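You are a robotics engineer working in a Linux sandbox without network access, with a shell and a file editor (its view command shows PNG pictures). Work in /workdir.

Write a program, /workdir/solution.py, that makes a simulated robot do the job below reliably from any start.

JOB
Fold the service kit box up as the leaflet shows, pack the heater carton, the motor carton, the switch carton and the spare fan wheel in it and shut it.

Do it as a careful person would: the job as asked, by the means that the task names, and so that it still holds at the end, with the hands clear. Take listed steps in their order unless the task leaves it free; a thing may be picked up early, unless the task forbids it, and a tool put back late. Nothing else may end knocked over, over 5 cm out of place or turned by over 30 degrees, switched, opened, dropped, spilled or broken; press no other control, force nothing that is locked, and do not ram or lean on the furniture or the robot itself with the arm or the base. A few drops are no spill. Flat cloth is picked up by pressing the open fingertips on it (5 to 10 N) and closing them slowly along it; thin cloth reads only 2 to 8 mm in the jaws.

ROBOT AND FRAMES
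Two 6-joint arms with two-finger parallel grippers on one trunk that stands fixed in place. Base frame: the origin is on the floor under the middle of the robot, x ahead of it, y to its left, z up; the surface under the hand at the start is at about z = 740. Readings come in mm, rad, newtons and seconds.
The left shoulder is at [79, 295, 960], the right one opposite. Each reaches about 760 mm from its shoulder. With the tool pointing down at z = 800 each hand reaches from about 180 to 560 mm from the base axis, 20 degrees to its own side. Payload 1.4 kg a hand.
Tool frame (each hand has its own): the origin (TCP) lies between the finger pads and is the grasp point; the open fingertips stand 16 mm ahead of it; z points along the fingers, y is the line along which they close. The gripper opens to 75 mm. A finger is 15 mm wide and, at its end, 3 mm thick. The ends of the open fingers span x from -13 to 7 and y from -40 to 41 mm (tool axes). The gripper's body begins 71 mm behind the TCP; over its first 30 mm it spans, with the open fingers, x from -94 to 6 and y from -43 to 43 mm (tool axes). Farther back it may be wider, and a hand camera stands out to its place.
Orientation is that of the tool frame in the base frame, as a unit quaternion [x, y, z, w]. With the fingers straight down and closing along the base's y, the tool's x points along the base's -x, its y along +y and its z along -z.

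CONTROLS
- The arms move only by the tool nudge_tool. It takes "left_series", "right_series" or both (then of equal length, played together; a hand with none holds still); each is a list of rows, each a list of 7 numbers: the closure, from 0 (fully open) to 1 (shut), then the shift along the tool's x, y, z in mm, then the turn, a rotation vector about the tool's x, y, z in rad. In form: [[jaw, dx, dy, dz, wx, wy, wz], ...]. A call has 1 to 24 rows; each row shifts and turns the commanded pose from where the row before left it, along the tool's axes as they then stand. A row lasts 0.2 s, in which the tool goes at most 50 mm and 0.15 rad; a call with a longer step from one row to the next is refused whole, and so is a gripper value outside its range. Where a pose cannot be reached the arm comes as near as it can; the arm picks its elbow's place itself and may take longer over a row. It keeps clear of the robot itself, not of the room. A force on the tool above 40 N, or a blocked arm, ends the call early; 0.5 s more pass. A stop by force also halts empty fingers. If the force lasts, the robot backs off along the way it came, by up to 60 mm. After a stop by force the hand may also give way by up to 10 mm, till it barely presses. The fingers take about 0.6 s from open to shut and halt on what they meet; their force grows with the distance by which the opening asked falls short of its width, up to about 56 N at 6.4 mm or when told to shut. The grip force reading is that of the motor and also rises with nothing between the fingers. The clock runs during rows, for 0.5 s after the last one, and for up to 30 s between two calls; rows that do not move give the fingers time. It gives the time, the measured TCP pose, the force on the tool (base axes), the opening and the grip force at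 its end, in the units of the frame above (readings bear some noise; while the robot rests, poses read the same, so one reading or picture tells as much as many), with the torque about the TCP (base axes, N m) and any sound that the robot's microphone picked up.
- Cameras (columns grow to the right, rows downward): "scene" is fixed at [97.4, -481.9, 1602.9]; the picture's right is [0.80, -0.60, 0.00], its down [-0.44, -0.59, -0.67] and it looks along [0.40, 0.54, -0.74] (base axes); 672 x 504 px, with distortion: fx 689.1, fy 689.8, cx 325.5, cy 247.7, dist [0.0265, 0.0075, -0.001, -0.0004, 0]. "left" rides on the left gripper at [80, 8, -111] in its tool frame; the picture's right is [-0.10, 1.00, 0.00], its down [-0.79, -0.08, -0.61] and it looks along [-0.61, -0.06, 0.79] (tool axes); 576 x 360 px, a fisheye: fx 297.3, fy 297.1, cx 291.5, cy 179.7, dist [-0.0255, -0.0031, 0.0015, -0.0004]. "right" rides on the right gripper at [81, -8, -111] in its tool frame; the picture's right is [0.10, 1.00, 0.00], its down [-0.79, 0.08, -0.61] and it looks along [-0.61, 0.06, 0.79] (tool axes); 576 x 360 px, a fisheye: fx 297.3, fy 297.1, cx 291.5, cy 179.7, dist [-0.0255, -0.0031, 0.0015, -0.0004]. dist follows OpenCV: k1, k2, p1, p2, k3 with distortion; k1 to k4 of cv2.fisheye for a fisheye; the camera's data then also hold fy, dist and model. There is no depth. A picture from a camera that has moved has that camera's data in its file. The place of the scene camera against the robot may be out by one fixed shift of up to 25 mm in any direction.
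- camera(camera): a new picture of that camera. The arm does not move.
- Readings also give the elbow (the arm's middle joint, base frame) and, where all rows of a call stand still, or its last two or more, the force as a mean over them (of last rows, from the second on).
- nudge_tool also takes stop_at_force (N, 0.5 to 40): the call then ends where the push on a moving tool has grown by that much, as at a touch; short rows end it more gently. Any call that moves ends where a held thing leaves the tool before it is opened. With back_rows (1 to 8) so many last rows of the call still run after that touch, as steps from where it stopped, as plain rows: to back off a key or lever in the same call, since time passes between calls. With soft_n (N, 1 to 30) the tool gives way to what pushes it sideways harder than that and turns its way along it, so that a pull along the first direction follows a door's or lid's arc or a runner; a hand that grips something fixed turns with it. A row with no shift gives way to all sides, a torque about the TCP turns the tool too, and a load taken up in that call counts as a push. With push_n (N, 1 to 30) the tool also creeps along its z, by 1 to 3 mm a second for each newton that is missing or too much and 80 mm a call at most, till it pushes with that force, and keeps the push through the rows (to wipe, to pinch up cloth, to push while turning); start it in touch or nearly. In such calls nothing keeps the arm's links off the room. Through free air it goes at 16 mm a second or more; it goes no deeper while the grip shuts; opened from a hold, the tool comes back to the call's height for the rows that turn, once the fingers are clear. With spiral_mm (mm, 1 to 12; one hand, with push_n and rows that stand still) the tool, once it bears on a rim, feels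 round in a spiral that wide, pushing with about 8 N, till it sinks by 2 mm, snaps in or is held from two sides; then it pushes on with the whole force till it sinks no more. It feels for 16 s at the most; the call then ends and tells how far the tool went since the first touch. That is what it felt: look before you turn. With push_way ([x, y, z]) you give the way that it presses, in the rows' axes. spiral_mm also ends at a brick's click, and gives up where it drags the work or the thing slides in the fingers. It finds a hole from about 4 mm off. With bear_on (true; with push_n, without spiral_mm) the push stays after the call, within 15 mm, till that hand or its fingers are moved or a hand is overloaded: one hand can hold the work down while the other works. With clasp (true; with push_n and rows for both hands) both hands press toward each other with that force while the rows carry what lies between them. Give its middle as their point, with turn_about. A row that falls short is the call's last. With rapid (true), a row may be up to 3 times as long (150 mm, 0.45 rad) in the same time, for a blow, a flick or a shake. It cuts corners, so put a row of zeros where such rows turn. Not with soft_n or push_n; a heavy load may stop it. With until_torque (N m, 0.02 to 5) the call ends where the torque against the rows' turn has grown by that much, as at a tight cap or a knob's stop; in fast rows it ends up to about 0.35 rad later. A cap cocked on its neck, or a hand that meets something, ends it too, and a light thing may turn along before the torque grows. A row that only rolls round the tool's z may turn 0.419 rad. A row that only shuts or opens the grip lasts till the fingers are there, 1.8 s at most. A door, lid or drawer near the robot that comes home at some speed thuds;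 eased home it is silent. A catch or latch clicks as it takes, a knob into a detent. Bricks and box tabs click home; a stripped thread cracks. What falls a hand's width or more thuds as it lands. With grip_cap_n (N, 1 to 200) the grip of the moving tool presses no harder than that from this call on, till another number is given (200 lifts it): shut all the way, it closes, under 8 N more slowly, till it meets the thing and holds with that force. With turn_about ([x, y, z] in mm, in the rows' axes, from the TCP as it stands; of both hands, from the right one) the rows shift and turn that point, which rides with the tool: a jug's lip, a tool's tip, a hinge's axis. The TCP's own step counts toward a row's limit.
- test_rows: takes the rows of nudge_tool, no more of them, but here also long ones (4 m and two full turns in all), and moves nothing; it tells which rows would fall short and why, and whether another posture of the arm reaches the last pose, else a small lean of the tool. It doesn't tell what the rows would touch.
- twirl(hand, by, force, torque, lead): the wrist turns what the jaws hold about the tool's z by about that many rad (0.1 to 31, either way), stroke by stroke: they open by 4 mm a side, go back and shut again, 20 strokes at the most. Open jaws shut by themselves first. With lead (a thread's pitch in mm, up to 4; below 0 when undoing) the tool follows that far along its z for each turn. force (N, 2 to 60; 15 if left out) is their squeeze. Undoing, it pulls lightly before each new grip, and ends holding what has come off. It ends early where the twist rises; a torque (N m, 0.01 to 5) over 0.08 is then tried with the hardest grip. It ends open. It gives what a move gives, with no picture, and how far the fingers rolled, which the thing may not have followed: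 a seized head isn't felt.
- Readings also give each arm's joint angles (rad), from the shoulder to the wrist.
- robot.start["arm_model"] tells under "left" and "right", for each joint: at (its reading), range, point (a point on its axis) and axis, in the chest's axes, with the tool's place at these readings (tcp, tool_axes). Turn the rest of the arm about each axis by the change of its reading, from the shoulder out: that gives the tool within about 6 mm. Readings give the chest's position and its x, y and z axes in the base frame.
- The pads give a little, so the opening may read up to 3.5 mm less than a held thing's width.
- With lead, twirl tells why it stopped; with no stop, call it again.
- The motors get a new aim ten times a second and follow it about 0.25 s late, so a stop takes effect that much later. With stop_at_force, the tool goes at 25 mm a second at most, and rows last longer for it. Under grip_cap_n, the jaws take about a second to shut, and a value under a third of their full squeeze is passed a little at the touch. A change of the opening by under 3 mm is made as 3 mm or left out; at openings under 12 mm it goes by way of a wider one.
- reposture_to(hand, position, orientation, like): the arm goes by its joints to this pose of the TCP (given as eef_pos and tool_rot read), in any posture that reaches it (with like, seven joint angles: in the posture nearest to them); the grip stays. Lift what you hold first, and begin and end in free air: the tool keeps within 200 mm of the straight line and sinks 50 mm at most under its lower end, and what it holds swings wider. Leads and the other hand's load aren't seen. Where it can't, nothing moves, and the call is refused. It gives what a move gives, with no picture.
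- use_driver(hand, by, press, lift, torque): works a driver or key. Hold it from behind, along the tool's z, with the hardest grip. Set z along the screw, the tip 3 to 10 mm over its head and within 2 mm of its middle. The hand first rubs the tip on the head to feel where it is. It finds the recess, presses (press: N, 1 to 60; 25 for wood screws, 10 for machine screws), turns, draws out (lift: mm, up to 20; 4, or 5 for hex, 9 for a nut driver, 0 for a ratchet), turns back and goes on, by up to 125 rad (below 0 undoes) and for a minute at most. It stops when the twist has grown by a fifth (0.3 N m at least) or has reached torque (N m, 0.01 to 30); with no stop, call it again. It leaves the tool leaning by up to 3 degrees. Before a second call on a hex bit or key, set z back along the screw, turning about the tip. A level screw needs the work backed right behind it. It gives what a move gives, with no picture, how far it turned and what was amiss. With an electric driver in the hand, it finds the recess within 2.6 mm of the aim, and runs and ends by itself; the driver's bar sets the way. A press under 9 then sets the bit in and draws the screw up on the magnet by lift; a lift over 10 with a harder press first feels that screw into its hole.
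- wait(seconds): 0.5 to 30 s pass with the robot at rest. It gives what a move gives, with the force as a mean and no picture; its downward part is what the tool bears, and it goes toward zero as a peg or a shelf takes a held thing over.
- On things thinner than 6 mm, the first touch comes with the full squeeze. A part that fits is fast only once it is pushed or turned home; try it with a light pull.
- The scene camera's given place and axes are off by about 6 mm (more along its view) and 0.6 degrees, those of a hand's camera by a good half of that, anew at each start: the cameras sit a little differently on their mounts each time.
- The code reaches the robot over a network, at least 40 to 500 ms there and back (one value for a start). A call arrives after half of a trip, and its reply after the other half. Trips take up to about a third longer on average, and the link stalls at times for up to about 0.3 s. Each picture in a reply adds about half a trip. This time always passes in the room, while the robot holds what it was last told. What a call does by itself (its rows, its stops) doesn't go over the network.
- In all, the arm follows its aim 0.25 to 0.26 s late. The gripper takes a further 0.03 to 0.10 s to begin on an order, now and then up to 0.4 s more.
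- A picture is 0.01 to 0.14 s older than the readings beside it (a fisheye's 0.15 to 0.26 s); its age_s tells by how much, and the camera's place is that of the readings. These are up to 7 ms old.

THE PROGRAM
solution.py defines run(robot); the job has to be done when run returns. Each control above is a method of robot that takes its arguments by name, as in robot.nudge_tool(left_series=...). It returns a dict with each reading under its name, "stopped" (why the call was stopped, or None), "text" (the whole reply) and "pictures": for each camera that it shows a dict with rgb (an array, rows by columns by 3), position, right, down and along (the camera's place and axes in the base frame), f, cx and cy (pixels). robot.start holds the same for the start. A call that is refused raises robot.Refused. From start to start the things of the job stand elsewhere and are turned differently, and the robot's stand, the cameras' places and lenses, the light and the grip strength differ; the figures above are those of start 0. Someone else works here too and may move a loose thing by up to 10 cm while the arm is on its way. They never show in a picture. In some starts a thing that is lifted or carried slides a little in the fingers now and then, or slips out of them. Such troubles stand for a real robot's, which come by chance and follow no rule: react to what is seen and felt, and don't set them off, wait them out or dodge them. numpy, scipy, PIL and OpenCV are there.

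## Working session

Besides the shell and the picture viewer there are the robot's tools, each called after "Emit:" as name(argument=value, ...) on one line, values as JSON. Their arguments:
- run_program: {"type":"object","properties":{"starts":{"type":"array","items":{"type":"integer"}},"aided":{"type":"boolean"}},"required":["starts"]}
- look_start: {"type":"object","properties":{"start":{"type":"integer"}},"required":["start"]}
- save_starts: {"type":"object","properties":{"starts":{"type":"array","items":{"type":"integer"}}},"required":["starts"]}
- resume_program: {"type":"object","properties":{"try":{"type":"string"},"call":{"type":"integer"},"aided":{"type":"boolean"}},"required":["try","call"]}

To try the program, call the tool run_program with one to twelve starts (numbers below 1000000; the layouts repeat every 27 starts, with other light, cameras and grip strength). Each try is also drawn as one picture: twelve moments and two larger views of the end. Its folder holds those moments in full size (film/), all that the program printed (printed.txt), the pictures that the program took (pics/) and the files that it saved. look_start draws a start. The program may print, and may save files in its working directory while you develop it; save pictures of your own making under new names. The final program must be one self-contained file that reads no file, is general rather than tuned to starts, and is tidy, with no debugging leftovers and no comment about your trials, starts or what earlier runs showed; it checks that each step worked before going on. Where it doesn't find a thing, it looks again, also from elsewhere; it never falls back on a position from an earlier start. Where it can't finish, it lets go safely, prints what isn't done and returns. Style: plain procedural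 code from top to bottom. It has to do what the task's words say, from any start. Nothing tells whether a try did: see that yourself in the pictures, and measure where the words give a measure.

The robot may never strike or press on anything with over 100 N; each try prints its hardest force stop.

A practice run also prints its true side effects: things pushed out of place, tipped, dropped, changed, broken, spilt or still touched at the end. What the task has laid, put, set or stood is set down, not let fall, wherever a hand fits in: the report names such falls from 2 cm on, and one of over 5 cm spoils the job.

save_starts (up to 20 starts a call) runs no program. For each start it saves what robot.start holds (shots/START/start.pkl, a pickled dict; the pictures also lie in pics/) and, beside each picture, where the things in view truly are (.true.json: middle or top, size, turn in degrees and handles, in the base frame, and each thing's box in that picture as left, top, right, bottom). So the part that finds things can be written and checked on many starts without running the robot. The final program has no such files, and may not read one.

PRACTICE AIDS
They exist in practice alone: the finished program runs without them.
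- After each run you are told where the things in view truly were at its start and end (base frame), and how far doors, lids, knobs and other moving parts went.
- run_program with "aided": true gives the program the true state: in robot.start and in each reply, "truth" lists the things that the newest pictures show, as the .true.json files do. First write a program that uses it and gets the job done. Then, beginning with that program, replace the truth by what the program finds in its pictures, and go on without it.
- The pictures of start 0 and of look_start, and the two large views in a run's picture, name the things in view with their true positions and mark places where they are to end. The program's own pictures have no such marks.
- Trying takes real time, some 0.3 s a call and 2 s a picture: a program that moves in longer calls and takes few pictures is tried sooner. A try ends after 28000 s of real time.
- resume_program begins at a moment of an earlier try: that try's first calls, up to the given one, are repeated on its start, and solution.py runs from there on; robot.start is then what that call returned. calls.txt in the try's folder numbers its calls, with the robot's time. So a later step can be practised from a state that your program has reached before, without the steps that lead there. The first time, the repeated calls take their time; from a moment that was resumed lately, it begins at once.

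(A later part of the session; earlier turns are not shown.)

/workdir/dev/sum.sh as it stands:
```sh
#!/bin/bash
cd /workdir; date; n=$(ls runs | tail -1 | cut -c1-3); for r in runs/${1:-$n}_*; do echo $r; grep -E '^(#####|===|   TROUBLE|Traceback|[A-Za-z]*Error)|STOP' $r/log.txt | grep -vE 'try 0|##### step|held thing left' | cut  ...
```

Emit:
run_program(starts=[19,20,21,22], aided=true)

```text
start 19: the program ran to its end; ended at 1931 s after 1030 calls; force stops 0; side effects: none; picture: runs/119_start19/film.png
truly, at the start (base frame, mm): service kit box middle [365.0, -55.0, 741.0], turned -177.0 degrees; heater carton middle [357.0, 214.0, 753.0], turned -95.0 degrees; service kit box inside top [365.0, -57.0, 743.0], turned -177.0 degrees; motor carton middle [585.0, -88.0, 753.0], turned 95.0 degrees; switch carton middle [570.0, -512.0, 751.0], turned 172.0 degrees; spare fan wheel middle [539.0, -348.0, 748.0], turned -37.0 degrees; service kit box right front ear middle [249.0, 33.0, 741.0], turned to -0.0 degrees (shut 90.0, open 0.0); yellow banded nozzle middle [270.0, -700.0, 763.0], turned -90.0 degrees; service kit box front wall middle [360.0, 39.0, 741.0], turned to -0.0 degrees (shut 90.0, open 0.0); service kit box wall top middle [358.0, 66.0, 741.0], turned to -0.0 degrees (shut 90.0, open 0.0); service kit box inner wall middle [357.0, 94.0, 741.0], turned to -0.0 degrees (shut 90.0, open 0.0); service kit box right side middle [254.0, -61.0, 741.0], turned to 0.0 degrees (shut 90.0, open 0.0); blue banded nozzle middle [345.0, -740.0, 767.0], turned -90.0 degrees; red banded nozzle middle [270.0, -780.0, 767.0], turned -90.0 degrees; service kit box right back ear middle [260.0, -154.0, 741.0], turned to 0.0 degrees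 (shut 90.0, open 0.0); service kit box left front ear middle [471.0, 46.0, 741.0], turned to -0.0 degrees (shut 90.0, open 0.0)
truly, at the end (base frame, mm): service kit box middle [397.0, 63.0, 741.0], turned 176.0 degrees; service kit box wall top middle [402.0, 129.0, 791.0], turned to 84.0 degrees (shut 90.0, open 0.0); service kit box front wall middle [402.0, 132.0, 766.0], turned to 89.4 degrees (shut 90.0, open 0.0); service kit box inner wall middle [402.0, 125.0, 767.0], turned to 95.1 degrees (shut 90.0, open 0.0); service kit box right side middle [311.0, 69.0, 766.0], turned to 89.7 degrees (shut 90.0, open 0.0); service kit box right lid wing middle [317.0, 64.0, 769.0], turned to 97.3 degrees (shut 90.0, open 0.0); service kit box lid middle [396.0, 56.0, 787.0], turned to 95.3 degrees (shut 90.0, open 0.0); service kit box left side middle [483.0, 56.0, 766.0], turned to 89.8 degrees (shut 90.0, open 0.0); service kit box back wall middle [391.0, -7.0, 766.0], turned to 87.6 degrees (shut 90.0, open 0.0)
truly, parts that move: service kit box right front ear turns from 90 (shut) to 0 (open) degrees: -0 at the start, -1.3 to 154.2 on the way, 89.6 at the end; service kit box front wall turns from 90 (shut) to 0 (open) degrees: -0 at the start, -0.3 to 91.7 on the way, 89.4 at the end; service kit box wall top turns from 90 (shut) to 0 (open) degrees: -0 at the start, -0.3 to 89.9 on the way, 84 at the end; service kit box inner wall turns from 90 (shut) to 0 (open) degrees: -0 at the start, -0 to 124.2 on the way, 95.1 at the end; service kit box right side turns from 90 (shut) to 0 (open) degrees: 0 at the start, 0 to 124 on the way, 89.7 at the end; service kit box right back ear turns from 90 (shut) to 0 (open) degrees: 0 at the start, -1.3 to 172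 on the way, 89.6 at the end; service kit box left front ear turns from 90 (shut) to 0 (open) degrees: -0 at the start, -1.3 to 156.2 on the way, 89.6 at the end; service kit box lid flap turns from 90 (shut) to 0 (open) degrees: 0 at the start, 0 to 117.7 on the way, 84.4 at the end
Could not pack the motor carton this time: stopped in row 4 (right hand): the held thing left the tool; the commanded pose is now the measured one

start 20: the program ran to its end; ended at 2064 s after 968 calls; force stops 0; side effects: none; picture: runs/119_start20/film.png
truly, at the start (base frame, mm): service kit box middle [490.0, 21.0, 741.0], turned -8.0 degrees; heater carton middle [511.0, 430.0, 753.0], turned 3.0 degrees; service kit box inside top [490.0, 23.0, 743.0], turned -8.0 degrees; motor carton middle [337.0, 398.0, 753.0], turned -62.0 degrees; switch carton middle [294.0, -43.0, 751.0], turned 53.0 degrees; spare fan wheel middle [549.0, -240.0, 748.0], turned 71.0 degrees; service kit box left front ear middle [366.0, -57.0, 741.0], turned to -0.0 degrees (shut 90.0, open 0.0); service kit box left lid wing middle [417.0, 219.0, 741.0], turned to 0.0 degrees (shut 90.0, open 0.0); service kit box left back ear middle [394.0, 129.0, 741.0], turned to 0.0 degrees (shut 90.0, open 0.0); service kit box left side middle [380.0, 37.0, 741.0], turned to -0.0 degrees (shut 90.0, open 0.0); service kit box lid middle [516.0, 201.0, 741.0], turned to -0.0 degrees (shut 90.0, open 0.0); service kit box front wall middle [476.0, -72.0, 741.0], turned to -0.0 degrees (shut 90.0, open 0.0); service kit box wall top middle [472.0, -99.0, 741.0], turned to -0.0 degrees (shut 90.0, open 0.0); service kit box inner wall middle [468.0, -127.0, 741.0], turned to 0.0 degrees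 (shut 90.0, open 0.0); service kit box lid flap middle [528.0, 284.0, 741.0], turned to 0.0 degrees (shut 90.0, open 0.0); service kit box back wall middle [503.0, 114.0, 741.0], turned to -0.0 degrees (shut 90.0, open 0.0)
truly, at the end (base frame, mm): service kit box middle [405.0, -52.0, 741.0], turned 5.0 degrees; service kit box wall top middle [410.0, -118.0, 791.0], turned to 82.9 degrees (shut 90.0, open 0.0); service kit box front wall middle [410.0, -121.0, 766.0], turned to 89.5 degrees (shut 90.0, open 0.0); service kit box inner wall middle [410.0, -114.0, 767.0], turned to 96.3 degrees (shut 90.0, open 0.0); service kit box left side middle [318.0, -59.0, 766.0], turned to 89.8 degrees (shut 90.0, open 0.0); service kit box left lid wing middle [325.0, -53.0, 769.0], turned to 99.4 degrees (shut 90.0, open 0.0); service kit box lid middle [404.0, -45.0, 787.0], turned to 95.3 degrees (shut 90.0, open 0.0); yellow banded nozzle middle [320.0, -550.0, 763.0], turned -90.0 degrees; service kit box back wall middle [399.0, 18.0, 766.0], turned to 87.7 degrees (shut 90.0, open 0.0); service kit box right side middle [491.0, -45.0, 766.0], turned to 89.8 degrees (shut 90.0, open 0.0); blue banded nozzle middle [395.0, -590.0, 767.0], turned -90.0 degrees; red banded nozzle middle [320.0, -630.0, 767.0], turned -90.0 degrees; green banded nozzle middle [395.0, -680.0, 770.0], turned -90.0 degrees
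truly, parts that move: service kit box left front ear turns from 90 (shut) to 0 (open) degrees: -0 at the start, -0.7 to 153.8 on the way, 89.6 at the end; service kit box left lid wing turns from 90 (shut) to 0 (open) degrees: 0 at the start, 0 to 172 on the way, 99.4 at the end; service kit box left back ear turns from 90 (shut) to 0 (open) degrees: 0 at the start, -0.7 to 172 on the way, 89.5 at the end; service kit box left side turns from 90 (shut) to 0 (open) degrees: -0 at the start, -0 to 122 on the way, 89.8 at the end; service kit box lid turns from 90 (shut) to 0 (open) degrees: -0 at the start, -1.8 to 95.3 on the way, 95.3 at the end; service kit box front wall turns from 90 (shut) to 0 (open) degrees: -0 at the start, -0.1 to 91.1 on the way, 89.5 at the end; service kit box wall top turns from 90 (shut) to 0 (open) degrees: -0 at the start, -0.3 to 88.9 on the way, 82.9 at the end; service kit box inner wall turns from 90 (shut) to 0 (open) degrees: 0 at the start, 0 to 122.5 on the way, 96.3 at the end

start 21: the program ran to its end; ended at 1969 s after 1044 calls; force stops 0; side effects: none; picture: runs/119_start21/film.png
truly, at the start (base frame, mm): service kit box middle [422.0, 133.0, 741.0], turned -158.0 degrees; heater carton middle [424.0, 477.0, 753.0], turned 109.0 degrees; service kit box inside top [423.0, 132.0, 743.0], turned -158.0 degrees; motor carton middle [576.0, 374.0, 753.0], turned 105.0 degrees; switch carton middle [602.0, -188.0, 751.0], turned 72.0 degrees; spare fan wheel middle [644.0, 131.0, 748.0], turned -22.0 degrees; service kit box right back ear middle [354.0, 5.0, 741.0], turned to 0.0 degrees (shut 90.0, open 0.0); service kit box inner wall middle [366.0, 272.0, 741.0], turned to 0.0 degrees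 (shut 90.0, open 0.0); service kit box right lid wing middle [399.0, -76.0, 741.0], turned to 0.0 degrees (shut 90.0, open 0.0); service kit box wall top middle [376.0, 246.0, 741.0], turned to -0.0 degrees (shut 90.0, open 0.0); service kit box right front ear middle [284.0, 180.0, 741.0], turned to -0.0 degrees (shut 90.0, open 0.0); service kit box right side middle [319.0, 92.0, 741.0], turned to -0.0 degrees (shut 90.0, open 0.0); service kit box front wall middle [387.0, 220.0, 741.0], turned to -0.0 degrees (shut 90.0, open 0.0); service kit box back wall middle [457.0, 46.0, 741.0], turned to -0.0 degrees (shut 90.0, open 0.0); service kit box left front ear middle [489.0, 263.0, 741.0], turned to -0.0 degrees (shut 90.0, open 0.0); service kit box lid middle [490.0, -36.0, 741.0], turned to -0.0 degrees (shut 90.0, open 0.0)
truly, at the end (base frame, mm): service kit box wall top middle [404.0, 120.0, 791.0], turned to 82.1 degrees (shut 90.0, open 0.0); service kit box front wall middle [404.0, 123.0, 766.0], turned to 89.5 degrees (shut 90.0, open 0.0); service kit box inner wall middle [404.0, 116.0, 767.0], turned to 97.0 degrees (shut 90.0, open 0.0); yellow banded nozzle middle [320.0, -500.0, 763.0], turned -90.0 degrees; service kit box right side middle [314.0, 58.0, 766.0], turned to 89.7 degrees (shut 90.0, open 0.0); service kit box right lid wing middle [318.0, 53.0, 769.0], turned to 88.5 degrees (shut 90.0, open 0.0); service kit box lid middle [400.0, 47.0, 787.0], turned to 95.3 degrees (shut 90.0, open 0.0); blue banded nozzle middle [395.0, -540.0, 767.0], turned -90.0 degrees; service kit box back wall middle [397.0, -16.0, 766.0], turned to 87.7 degrees (shut 90.0, open 0.0); service kit box left side middle [487.0, 50.0, 766.0], turned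 to 89.8 degrees (shut 90.0, open 0.0); red banded nozzle middle [320.0, -580.0, 767.0], turned -90.0 degrees; green banded nozzle middle [395.0, -630.0, 770.0], turned -90.0 degrees; nozzle holder middle [530.0, -590.0, 754.0], turned -90.0 degrees; white banded nozzle middle [320.0, -660.0, 770.0], turned -90.0 degrees
truly, parts that move: service kit box right back ear turns from 90 (shut) to 0 (open) degrees: 0 at the start, -0.8 to 172 on the way, 89.5 at the end; service kit box inner wall turns from 90 (shut) to 0 (open) degrees: 0 at the start, 0 to 122.6 on the way, 97 at the end; service kit box right lid wing turns from 90 (shut) to 0 (open) degrees: 0 at the start, 0 to 156.7 on the way, 88.5 at the end; service kit box wall top turns from 90 (shut) to 0 (open) degrees: -0 at the start, -0.3 to 88.1 on the way, 82.1 at the end; service kit box right front ear turns from 90 (shut) to 0 (open) degrees: -0 at the start, -0.9 to 148.2 on the way, 89.6 at the end; service kit box right side turns from 90 (shut) to 0 (open) degrees: -0 at the start, -0 to 121.5 on the way, 89.7 at the end; service kit box front wall turns from 90 (shut) to 0 (open) degrees: -0 at the start, -0.3 to 92.2 on the way, 89.5 at the end; service kit box back wall turns from 90 (shut) to 0 (open) degrees: -0 at the start, -1.7 to 90.7 on the way, 87.7 at the end

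start 22: the program ran to its end; ended at 2093 s after 987 calls; force stops 0; side effects: none; picture: runs/119_start22/film.png
truly, at the start (base frame, mm): service kit box middle [442.0, -182.0, 741.0], turned -14.0 degrees; heater carton middle [449.0, 270.0, 753.0], turned -89.0 degrees; service kit box inside top [442.0, -180.0, 743.0], turned -14.0 degrees; motor carton middle [654.0, 211.0, 753.0], turned -115.0 degrees; switch carton middle [509.0, -365.0, 751.0], turned 104.0 degrees; spare fan wheel middle [591.0, -410.0, 748.0], turned -56.0 degrees; service kit box left lid wing middle [390.0, 22.0, 741.0], turned to 0.0 degrees (shut 90.0, open 0.0); service kit box left back ear middle [357.0, -64.0, 741.0], turned to 0.0 degrees (shut 90.0, open 0.0); yellow banded nozzle middle [320.0, -700.0, 763.0], turned -90.0 degrees; service kit box lid middle [487.0, -5.0, 741.0], turned to -0.0 degrees (shut 90.0, open 0.0); service kit box left side middle [334.0, -154.0, 741.0], turned to -0.0 degrees (shut 90.0, open 0.0); service kit box lid flap middle [508.0, 76.0, 741.0], turned to 0.0 degrees (shut 90.0, open 0.0); service kit box back wall middle [465.0, -91.0, 741.0], turned to -0.0 degrees (shut 90.0, open 0.0); service kit box inner wall middle [405.0, -326.0, 741.0], turned to 0.0 degrees (shut 90.0, open 0.0); blue banded nozzle middle [395.0, -740.0, 767.0], turned -90.0 degrees; service kit box left front ear middle [311.0, -246.0, 741.0], turned to -0.0 degrees (shut 90.0, open 0.0)
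truly, at the end (base frame, mm): service kit box wall top middle [407.0, -128.0, 791.0], turned to 83.0 degrees (shut 90.0, open 0.0); service kit box front wall middle [407.0, -131.0, 766.0], turned to 89.5 degrees (shut 90.0, open 0.0); service kit box inner wall middle [406.0, -124.0, 767.0], turned to 96.1 degrees (shut 90.0, open 0.0); service kit box left side middle [315.0, -69.0, 766.0], turned to 89.7 degrees (shut 90.0, open 0.0); service kit box left lid wing middle [319.0, -63.0, 769.0], turned to 89.2 degrees (shut 90.0, open 0.0); service kit box lid middle [401.0, -55.0, 787.0], turned to 95.3 degrees (shut 90.0, open 0.0); service kit box right side middle [488.0, -55.0, 766.0], turned to 89.8 degrees (shut 90.0, open 0.0); service kit box back wall middle [396.0, 8.0, 766.0], turned to 87.7 degrees (shut 90.0, open 0.0)
truly, parts that move: service kit box left lid wing turns from 90 (shut) to 0 (open) degrees: 0 at the start, 0 to 155.7 on the way, 89.2 at the end; service kit box left back ear turns from 90 (shut) to 0 (open) degrees: 0 at the start, -1.2 to 172 on the way, 89.5 at the end; service kit box lid turns from 90 (shut) to 0 (open) degrees: -0 at the start, -1.8 to 95.3 on the way, 95.3 at the end; service kit box left side turns from 90 (shut) to 0 (open) degrees: -0 at the start, -0 to 121.2 on the way, 89.7 at the end; service kit box lid flap turns from 90 (shut) to 0 (open) degrees: 0 at the start, 0 to 112.7 on the way, 84.4 at the end; service kit box back wall turns from 90 (shut) to 0 (open) degrees: -0 at the start, -3.8 to 90.7 on the way, 87.7 at the end; service kit box inner wall turns from 90 (shut) to 0 (open) degrees: 0 at the start, 0 to 124 on the way, 96.1 at the end; service kit box left front ear turns from 90 (shut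) to 0 (open) degrees: -0 at the start, -1.2 to 153.3 on the way, 89.6 at the end
Could not pack the motor carton this time: the motor carton has been moved
```

```bash
cd /workdir && dev/sum.sh
```

```text
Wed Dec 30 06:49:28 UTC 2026
runs/119_start19
=== pack the motor carton try 1 (call 866, step 8)
=== pack the motor carton try 2 (call 884, step 8)
##### END 1025 t=1906
runs/119_start20
##### END 963 t=2037
runs/119_start21
=== fold the near wing try 1 (call 642, step 7)
##### END 1039 t=1944
runs/119_start22
   TROUBLE the motor carton has been moved
=== pack the motor carton try 1 (call 841, step 8)
##### END 982 t=2066
```

```bash
cd /workdir && for r in 119_start21 119_start22 119_start20 117_start13; do echo $r; grep -E 'iron_wing|SEE.*<push|SEE.*finish.*NW=' runs/$r/log.txt | awk '/OPT.*iron_wing/{n++} n>=1 && n<=('$( [ $r = 119_start21 ] && echo 2 || echo 1)')' | head -$( [ $r = 119_start21 ] && echo 26 || echo 12) | cut -c1-150; done;  awk '/pack the motor carton try 0/,/pack the switch/' runs/119_start19/log.txt | grep -vE 'go_home|settle|scan_t' | cut -c1-150; sed -n '/^def crease_torque/,/^def /p' src/*.py
```

```text
119_start21
   OPT push:1425<iron_wing right 0.11 14 0 0 24 z-9,0,-100 x100,0,-9 42 hold 0,-35
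   SEE#691 look:886<push 419,32,-82  err [0.3, 1.6, -0.0]  tip 0,0,0
#692 push:1429<iron_wing r:137,209,4 e1,-1,1 F3,0,0 o0 g40 | 
#693 push:1432<iron_wing r:117,209,9 e-2,-1,2 F3,0,0 o0 g41 | NW=84
#694 push:1432<iron_wing r:82,209,19 e-15,-1,-2 F6,0,0 o0 g40 | NW=121
#695 push:1432<iron_wing r:59,210,12 e-20,0,-9 F6,0,4 o0 g41 | NW=141
#696 push:1432<iron_wing r:63,212,4 e-1,2,-7 F8,1,9 o0 g41 | NW=153
#697 push:1432<iron_wing r:68,213,1 e9,3,-5 F6,1,12 o0 g41 | NW=157
#698 push:1433<iron_wing r:68,213,1 e9,3,-5 F3,0,11 o0 g41 | 
#699 push:1434<iron_wing r:121,206,97 e2,0,-3 F-4,1,-1 o0 g41 | NW=89
   SEE#710 review:897<finish 420,32,-79 flap=0 NW=92 err [-3.0, 0.3, 0.4] 
   OPT push:1425<iron_wing right 0.25 14 0 -105 50 z-17,0,-98 x25,97,-4 54 hold 0,-35
   SEE#772 look:886<push 398,47,-91  err [0.0, 0.6, 0.8]  tip -1,-1,0
#773 push:1429<iron_wing r:-115,209,3 e1,-1,-2 F-2,-1,0 o0 g44 | FW=72
#774 push:1432<iron_wing r:-105,210,11 e3,0,-3 F-7,-3,-4 o0 g43 | lid=-2 FW=89
#775 push:1432<iron_wing r:-78,212,11 e12,2,-10 F-6,-2,0 o0 g43 | FW=128
#776 push:1432<iron_wing r:-66,213,8 e9,3,-10 F-3,-2,4 o0 g43 | FW=142
#777 push:1432<iron_wing r:-57,212,1 e7,2,-11 F-5,0,5 o0 g43 | lid=-0 FW=172
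#778 push:1432<iron_wing r:-56,212,-1 e3,2,-8 F-3,2,11 o0 g43 | 
#779 push:1433<iron_wing r:-56,212,-1 e3,2,-8 F-4,1,12 o0 g42 | 
#780 push:1434<iron_wing r:-112,206,94 e2,0,-5 F0,0,-1 o0 g43 | FW=98
   SEE#910 review:897<finish 405,33,-82 NW=86 err [-1.3, 1.0, 0.1] 
119_start22
   OPT push:1425<iron_wing left 0.03 14 0 0 24 z-9,0,-100 x100,0,-9 44 hold 0,-35
   SEE#662 look:886<push 400,-40,80  err [-1.0, -0.8, -1.0]  tip 1,-1,0
#663 push:1429<iron_wing l:138,209,3 e4,-1,0 F5,2,2 o0 g41 | 
#664 push:1432<iron_wing l:116,210,9 e-2,0,1 F0,-1,-1 o0 g40 | NW=86
#665 push:1432<iron_wing l:80,210,20 e-16,0,-2 F4,1,1 o0 g41 | NW=118
#666 push:1432<iron_wing l:57,211,11 e-21,1,-10 F4,1,1 o0 g40 | NW=141
#667 push:1432<iron_wing l:59,212,5 e-5,2,-7 F11,1,10 o0 g41 | NW=153
#668 push:1432<iron_wing l:64,212,2 e5,2,-4 F0,0,12 o0 g41 | NW=156
#669 push:1433<iron_wing l:64,212,2 e5,2,-4 F2,-1,12 o0 g41 | 
#670 push:1434<iron_wing l:122,207,97 e3,1,-2 F1,0,-3 o0 g41 | NW=90
   SEE#681 review:897<finish 405,-43,76 flap=0 NW=96 err [-1.4, -1.7, -0.4] NW=96/90
   SEE#698 review:897<finish 400,-48,92 NS=90 NW=91 FS=90 err [-0.7, 0.1, 0.0] 
119_start20
   OPT push:1425<iron_wing left 0.05 14 0 0 32 z-9,0,-100 x100,0,-9 45 hold 0,-35
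   SEE#653 look:886<push 406,-34,83  err [-1.2, 0.5, -0.4]  tip 1,0,0
#654 push:1429<iron_wing l:137,211,3 e3,1,0 F5,2,1 o0 g40 | 
#655 push:1432<iron_wing l:116,210,9 e-3,0,1 F5,0,2 o0 g40 | NW=86
#656 push:1432<iron_wing l:85,209,21 e-14,-1,-2 F7,1,1 o0 g40 | NW=121
#657 push:1432<iron_wing l:60,209,17 e-20,-1,-6 F7,1,5 o0 g41 | NW=146
#658 push:1432<iron_wing l:55,209,5 e-9,-1,-8 F-3,-1,7 o0 g41 | NW=172
#659 push:1432<iron_wing l:55,209,3 e-4,-1,-3 F4,0,15 o0 g40 | 
#660 push:1433<iron_wing l:55,209,3 e-4,-1,-3 F4,0,14 o0 g40 | 
#661 push:1434<iron_wing l:122,206,97 e2,0,-3 F1,0,-2 o0 g40 | NW=100
   SEE#672 review:897<finish 408,-34,82 flap=0 NW=101 err [-1.4, 0.6, -0.5] 
117_start13
   OPT push:1408<iron_wing right 0.03 14 0 0 32 z-9,0,-100 x100,0,-9 45 hold 0,-35
   SEE#667 look:884<push 409,29,-83  err [-0.4, 0.6, 0.5]  tip 1,0,0
#668 push:1412<iron_wing r:141,209,4 e1,-1,1 F0,0,0 o0 g41 | 
#669 push:1415<iron_wing r:121,210,7 e-1,0,1 F4,1,0 o0 g42 | NW=82
#670 push:1415<iron_wing r:85,209,20 e-15,-1,-2 F5,1,0 o0 g42 | NW=121
#671 push:1415<iron_wing r:61,210,15 e-20,0,-8 F7,0,3 o0 g42 | NW=145
#672 push:1415<iron_wing r:56,210,5 e-9,0,-8 F-6,-1,8 o0 g41 | NW=172
#673 push:1415<iron_wing r:56,210,3 e-4,0,-3 F4,0,14 o0 g42 | 
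#674 push:1416<iron_wing r:56,210,3 e-4,0,-3 F3,0,14 o0 g41 | 
#675 push:1417<iron_wing r:122,208,98 e2,2,-2 F-1,0,-2 o0 g42 | NW=99
   SEE#686 review:895<finish 411,29,-80 flap=0 NW=99 err [-1.3, -0.3, 0.5] 
=== pack the motor carton try 0 (call 844, step 8)
   OPT pack:1862<handle right 0.30 32 z0,0,-100 x99,11,0 7
#846 travel:537<take_up r:-132,484,90 e-1,-1,3 F9,-3,0 o62 g0 | 
   PART motor carton 492,-445,740,1 -132,485,0 err [-3.9, -2.9, 0.0, 0.0]
#849 take_up:1729<carry r:-133,484,43 e-2,0,4 F3,-1,-1 o62 g0 | 
   PART motor carton 493,-444,740,1 -132,484,0 err [-3.4, -2.0, 0.0, 0.2]
#852 take_up:1729<carry r:-132,484,8 e-1,0,4 F-1,0,1 o62 g0 | 
#853 take_up:1730<carry r:-130,484,4 e1,0,0 F1,0,1 o32 g11 | 
#854 carry:1757<pack r:-127,483,35 e3,-1,-4 F6,-2,0 o14 g0 |  STOP stopped in row 4 (right hand): the held thing left the tool; the commanded pose is 
   TROUBLE stopped in row 4 (right hand): the held thing left the tool; the commanded pose is now the measured one
#855 withdraw:1156<back_off l:84,-241,276 e0,0,-3 F2,5,-3 o75 g0 | 
#859 withdraw:1156<back_off r:-129,481,114 e-1,-1,-2 F3,0,-1 o0 g3 | 
   SEE#866 review:897<handle 399,48,-95 flap=91 err [0.1, -0.8, -0.5] flap=91/63 BAD
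=== pack the motor carton try 1 (call 866, step 8)
   PART motor carton 494,-445,740,180 -134,484,0 err [1.7, -4.9, 0.0, -1.2]
=== pack the motor carton try 2 (call 884, step 8)
   OPT pack:1862<handle right 0.30 32 z0,0,-100 x100,7,0 7
#886 travel:537<take_up r:-134,482,88 e0,-2,1 F8,-2,-1 o62 g0 | 
   PART motor carton 488,-444,740,181 -128,483,0 err [-4.1, -3.5, 0.0, 0.0]
#889 take_up:1729<carry r:-129,483,41 e0,0,1 F-4,1,0 o62 g0 | 
   PART motor carton 489,-442,740,181 -129,482,0 err [-3.0, -2.2, 0.0, 0.0]
#892 take_up:1729<carry r:-130,482,10 e-1,0,4 F1,0,1 o62 g0 | 
#893 take_up:1730<carry r:-130,482,7 e0,0,1 F0,1,1 o32 g12 | 
#894 carry:1757<pack r:-127,481,35 e3,-1,-6 F3,-2,-2 o32 g12 | 
#895 travel:537<carry r:-99,198,96 e-117,166,24 F8,3,-1 o32 g12 | 
#896 travel:537<carry r:18,32,74 e0,0,2 F0,-1,0 o32 g12 | 
   SEE#898 look:886<way_into_tray 400,49,-94 flap=68 err [1.4, 0.6, -0.0]  tip 0,0,2
#899 carry:1763<pack r:19,31,57 e-1,-1,2 F1,1,0 o32 g12 | 
#900 carry:1763<pack r:20,32,24 e0,-1,1 F1,0,0 o32 g11 | 
#901 carry:1763<pack r:20,32,15 e0,-1,4 F0,1,2 o32 g12 | 
#902 carry:1763<pack r:20,32,14 e0,-1,8 F0,0,3 o32 g12 | 
#903 carry:1766<pack r:22,33,9 e2,1,3 F1,2,-1 o38 g0 | 
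#904 carry:1767<pack r:21,34,82 e1,1,-5 F-1,-1,-2 o38 g0 | 
   SEE#906 look:886<carry 400,50,-94 flap=64 err [1.8, 1.1, 0.0]  tip 0,0,1
   PART motor carton 378,19,743,-184 20,32,3 err [1.6, 1.1, 0.0, 0.1]
   SEE#913 review:897<finish 398,48,-94 flap=60 err [-0.7, -0.4, -0.2] 
=== pack the switch carton try 0 (call 913, step 8)
def crease_torque(name, angle):
    """What it takes to bend a crease that far, in N mm."""
    length = np.ptp(PANELS[name].outline @ hinge_axis(name)[:2])
    return 2.3 * length * np.radians(min(angle, .35 * angle + 10.4))


def push_aim(name, angles, spot, R, push=0, gap=0, fingers=SHUT_FINGERS):
```

```bash
cd /workdir; wc -l src/*; grep -n "def " src/e_fold.py | head -80
```

```text
   185 src/a_base.py
   112 src/b_box.py
   268 src/c_motion.py
   582 src/d_vision.py
   530 src/e_fold.py
   331 src/f_pack.py
    99 src/g_run.py
  2107 total
3:def withdraw(hand):
13:def back_off():
21:def insist(task, done, act, tries=4, anyway=False):
38:def work_on_box(task, done, act, tries=4, anyway=False, end=0):
40:    def attempt(tried):
48:def fold_to(name, least, how, wanted=0):
59:def hold_aim(hand, spot, shape, press=None, lift=0):
65:def swept(option):
70:def with_hold(options, spots, skip=0):
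98:def finish(hand, unsure=()):
107:def upright(name, lean, flip):
112:def on_hinge(name, offset):
116:def wall_aim(pose, angle, name, offset, R, width, lift=0):
122:def offset_to(goal):
126:def shift_box(goal, tried):
132:    def plan(share, name, *grip):
160:def work_pose(place):
164:def centre_box(place, tolerance):
170:def work_at(place, tolerance):
177:def scoop_aim(name, offset, R, inside, tilt, span, press=0, lift=0, width=None, share=0, pull=0):
186:def scoop_options(name, offsets, hands, tilts=(48, 42, 36)):
196:def ratchet(option, goal, strokes=8):
202:    def aim(*place, **more):
240:def crease_torque(name, angle):
246:def push_aim(name, angles, spot, R, push=0, gap=0, fingers=SHUT_FINGERS):
256:def one_finger(R, direction):
262:def push_shapes(spot, facing, weight):
270:def push(plan, shapes, spots, tried, expected, steady=False, **clearance):
273:    def outline(shape):
292:def crease_side(name, tried):
297:    def plan(offset, R, weight):
298:        def aim(angle, *load):
316:def nudge_side(name, tried):
320:    def plan(R):
328:def fold_ear(name, tried, far=145):
333:    def plan(R):
334:        def aim(angle, *load):
352:def iron_wing(name, tried):
357:    def plan(offset, side, roll, most):
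360:        def aim(angle, load=0, gap=0, back=0):
400:def roll_aim(R0, front, top, inner, reach, tilt, inward=0, down=0, gap=None):
410:def tip_inner_wall(hand, R0, lead, shift):
412:    def aim(way):
427:def heel_aim(lean, height, width, press=0):
433:def unroll_front_wall(tried):
435:    def plan(R):
445:def roll_front_wall(tried):
449:    def plan():
488:def tip_aim(offset, R0, angle, width, press=0):
494:def crease_back_wall(tried):
515:def flatten_lid(tried):
517:    def plan(R):
518:        def aim(back, press=0, lift=0):
```

```bash
cd /workdir; cat src/a_base.py; cat /tmp/t1.py
```

```text
"""Fold the service kit box, pack the four parts into it and shut it.

Lengths are in mm, forces in N and angles in degrees (joint angles in rad). The hand cameras do all the seeing.
The box frame has its origin under the middle of the floor panel, y toward the lid, z up and x toward the robot;
where the lid points to the robot's left it is a mirrored frame, so that one set of moves serves both ways round.
"""
import itertools
import re
from collections import namedtuple
from types import SimpleNamespace

import cv2
import numpy as np
from scipy.ndimage import gaussian_filter, map_coordinates
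from scipy.optimize import least_squares
from scipy.spatial.distance import cdist
from scipy.spatial.transform import Rotation

HANDS = ('left', 'right')
SIDE = {'left': 1, 'right': -1}
EX, EY, UP = np.eye(3)
TABLE = 740.
S = SimpleNamespace()  # what is known about the robot, the box and the parts


class Trouble(Exception):
    """A step went wrong and may be tried again."""


class GiveUp(Exception):
    """A step cannot be finished."""


# ---------------------------------------------------------------- geometry

def unit(v):
    return np.asarray(v, float) / np.linalg.norm(v)


def cross(a, b):
    return np.array([a[1] * b[2] - a[2] * b[1], a[2] * b[0] - a[0] * b[2], a[0] * b[1] - a[1] * b[0]])


def rotation(vector):
    return cv2.Rodrigues(np.asarray(vector, float))[0]


def turn(axis, degrees):
    return rotation(np.radians(degrees) * axis)


def turn_vector(R):
    return Rotation.from_matrix(R).as_rotvec()


def frame(z, x):
    z = unit(z)
    x = unit(x - z * (x @ z))
    return np.array([x, cross(z, x), z]).T


def sin(degrees):
    return np.sin(np.radians(degrees))


def cos(degrees):
    return np.cos(np.radians(degrees))


def wrap(degrees, period=360):
    return (degrees + period / 2) % period - period / 2


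def outside(points, outline):
    """Distance of plane points from a convex, counter-clockwise outline; 0 within it."""
    edges = np.roll(outline, -1, 0) - outline
    offsets = points[:, None] - outline
    along = np.clip((offsets * edges).sum(2) / (edges * edges).sum(1), 0, 1)
    beyond = (offsets[..., 0] * edges[:, 1] > offsets[..., 1] * edges[:, 0]).any(1)
    return beyond * np.linalg.norm(offsets - along[..., None] * edges, axis=2).min(1)


# ---------------------------------------------------------------- the arms

LOW = np.array([-2.58, -1.536, 0.035, -1.536, -1.536, -2.059])
HIGH = np.array([2.58, 2.059, 3.054, 1.536, 1.536, 2.059])
STIFFNESS = np.array([80., 80, 80, 10, 10, 10])  # N m per rad
UPPER_ARM, FOREARM, WRIST, ELBOW_OFFSET = 264., 252.3, 74., 0.2402
TIP = 16.  # poses are those of the point between the fingertips, this far ahead of the TCP
WRIST_TO_TIP = np.array([44.4, 0, 182.2])


def shoulder(hand):
    return np.array([60., 300. * SIDE[hand], 960.])


def inverse(hand, p, R):
    """Joint angles for a pose, and how much farther the arm could stretch."""
    wrist = p - R @ WRIST_TO_TIP - shoulder(hand)
    yaw = np.arctan2(wrist[1], wrist[0])
    out = np.array([np.cos(yaw), np.sin(yaw), 0])
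    across, z = cross(UP, out), R[:, 2]
    pitch = np.arctan2(z @ out, z[2]) % (2 * np.pi)
    link = np.sin(pitch) * out + np.cos(pitch) * UP
    x = cross(across, link)
    span = wrist - WRIST * link - 20 * out
    length = np.linalg.norm(span)
    bend = np.arccos(np.clip((length ** 2 - UPPER_ARM ** 2 - FOREARM ** 2) / (2 * UPPER_ARM * FOREARM), -1, 1))
    lift = np.arctan2(span @ out, span[2]) - np.arctan2(FOREARM * np.sin(bend), UPPER_ARM + FOREARM * np.cos(bend))
    elbow = bend + ELBOW_OFFSET
    roll = np.arctan2(R[:, 0] @ cross(z, x), R[:, 0] @ x)
    q = np.array([-yaw, lift, elbow, pitch - lift - elbow, np.arcsin(np.clip(z @ across, -1, 1)), -roll])
    return q, UPPER_ARM + FOREARM - length


def forward(hand, q):
    """Pose of the fingertips, and the axis and place of each joint."""
    out = np.array([np.cos(q[0]), -np.sin(q[0]), 0])
    across = cross(UP, out)
    links = [np.sin(a) * out + np.cos(a) * UP for a in (q[1], q[1] + q[2] - ELBOW_OFFSET, q[1] + q[2] + q[3])]
    places = np.cumsum([shoulder(hand), 20 * out, UPPER_ARM * links[0], FOREARM * links[1], WRIST * links[2], 0 * UP], 0)
    swivel = cross(across, links[2])
    z = links[2] * np.cos(q[4]) + across * np.sin(q[4])
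    x = swivel * np.cos(q[5]) - cross(z, swivel) * np.sin(q[5])
    R = np.array([x, cross(z, x), z]).T
    return places[5] + R @ WRIST_TO_TIP, R, np.array([-UP, across, across, across, -swivel, -z]), places


def sag(q):
    """How far the links give under the arm's own weight beyond what the motors read, joint by joint."""
    upper, fore, hand = np.sin([q[1], q[1] + q[2] - ELBOW_OFFSET, q[1] + q[2] + q[3]])
    return np.array([0, .018 * (upper + .6 * fore + .18 * hand) - .029, .01, .014 * hand, 0, 0])


def finger_points(step):
    """Surface of one finger in tool axes, with its pad at y = 0 and its back toward +y."""
    depths = [0, 8, 16, 26, 36, 46, 56, 66, 80]
    points = []
    for depth in np.arange(0, 80.1, step):
        thickness = np.interp(depth, depths, [2.8, 4.2, 5.6, 7.5, 11.5, 16, 20, 24, 24])
        edge = -np.interp(depth, depths, [5, 13, 19, 25, 31, 38, 45, 54, 70])
        points += [(5, thickness, -depth), (edge / 2, thickness, -depth), (edge, .7 * thickness, -depth)]
    return np.array(points)


def hand_model():
    """Points on the hand; the fourth column is the share of the opening by which a point moves."""
    finger = finger_points(10)
    points = [(x, side * y * back, z, side / 2) for x, y, z in finger for side in (1, -1) for back in (0, 1)]
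    points += [(x, y, z, 0) for x in np.linspace(-94, 6, 6) for y in np.linspace(-46, 46, 6) for z in (-87, -117)]
    points += [(36 * cos(a) - 44, 36 * sin(a), -z, 0) for z in (136, 161, 186, 211) for a in range(0, 360, 36)]
    points += [(x, 0, -141, 0) for x in (10, 30, 50)]
    points += [(x, y, z, 0) for x in (68, 88, 108) for y in (-26, 0, 26) for z in (-157, -137, -117)]
    return np.array(points)


HAND = hand_model()
SHUT_FINGERS = np.vstack([finger_points(2)[:99] * [1, side, 1] for side in (1, -1)])
# Balls round the forearm (0), the two wrist links (1, 2) and the hand (3): link, centre, radius.
BALLS = np.array([
    (0, 0, 0, -200, 30), (0, 0, 0, -144, 30), (0, 0, 0, -80, 26), (1, 0, 0, -67, 49), (1, -75, -8, -16, 26),
    (1, -85, -13, 19, 13), (1, -85, 19, -15, 15), (1, -81, 13, 14, 17), (1, -50, 0, -2, 32), (2, -2, 0, 4, 36),
    (2, 0, 0, 60, 22), (3, -95, -52, -79, 12), (3, -95, 54, -82, 12), (3, -50, -50, -81, 9), (3, -50, 57, -71, 11),
    (3, -7, -64, -81, 7), (3, -3, 65, -81, 7), (3, -50, 0, -54, 12), (3, -8, 0, -26, 12), (3, 4, 0, -8, 15),
    (3, 93, 0, -143, 10), (3, 87, 0, -120, 7), (3, 35, 0, -133, 9)])


def hand_points(p, R, width):
    return p + (HAND[:, :3] + np.outer(HAND[:, 3], width * EY)) @ R.T


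def arm_balls(hand, p, R):
    _, _, axes, places = forward(hand, inverse(hand, p, R)[0])
    across, swivel = axes[1], -axes[4]
    links = [frame(places[3] - places[2], cross(across, places[3] - places[2])),
             frame(places[4] - places[3], swivel), frame(R[:, 2], swivel), R]
    link = BALLS[:, 0]
    centres = np.array([places[3], places[4], places[4], p])[link]
    return np.c_[centres + np.einsum('kij,kj->ki', np.array(links)[link], BALLS[:, 1:4]), BALLS[:, 4]]


def apart(balls, others):
    return (cdist(balls[:, :3], others[:, :3]) - balls[:, 3, None] - others[:, 3]).min()


exec(open('/workdir/dev/off.py').read())
class U(pickle.Unpickler):
    def find_class(s,m,n): return Aim if n=='Aim' else super().find_class(m,n)
d=U(open('/workdir/runs/116_start11/state_c757.pkl','rb')).load()[0]; vars(S).update(d); S.aim={h:Aim(*a) for h,a in S.aim.items()}
def push(plan,shapes,*a,**k):
    way_in,arc,way_out=plan(0,0,-105,50)
    for a in way_in+arc+way_out:
        q=inverse('right',*command('right',a))[0]
        print(I(to_box(a).p),np.round(q,2),round(freedom('right',a),2), None if a.force is None else np.round(a.force,1), I(command('right',a)[0]-a.p))
iron_wing('far wing',0)
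print(LOW,HIGH)
```

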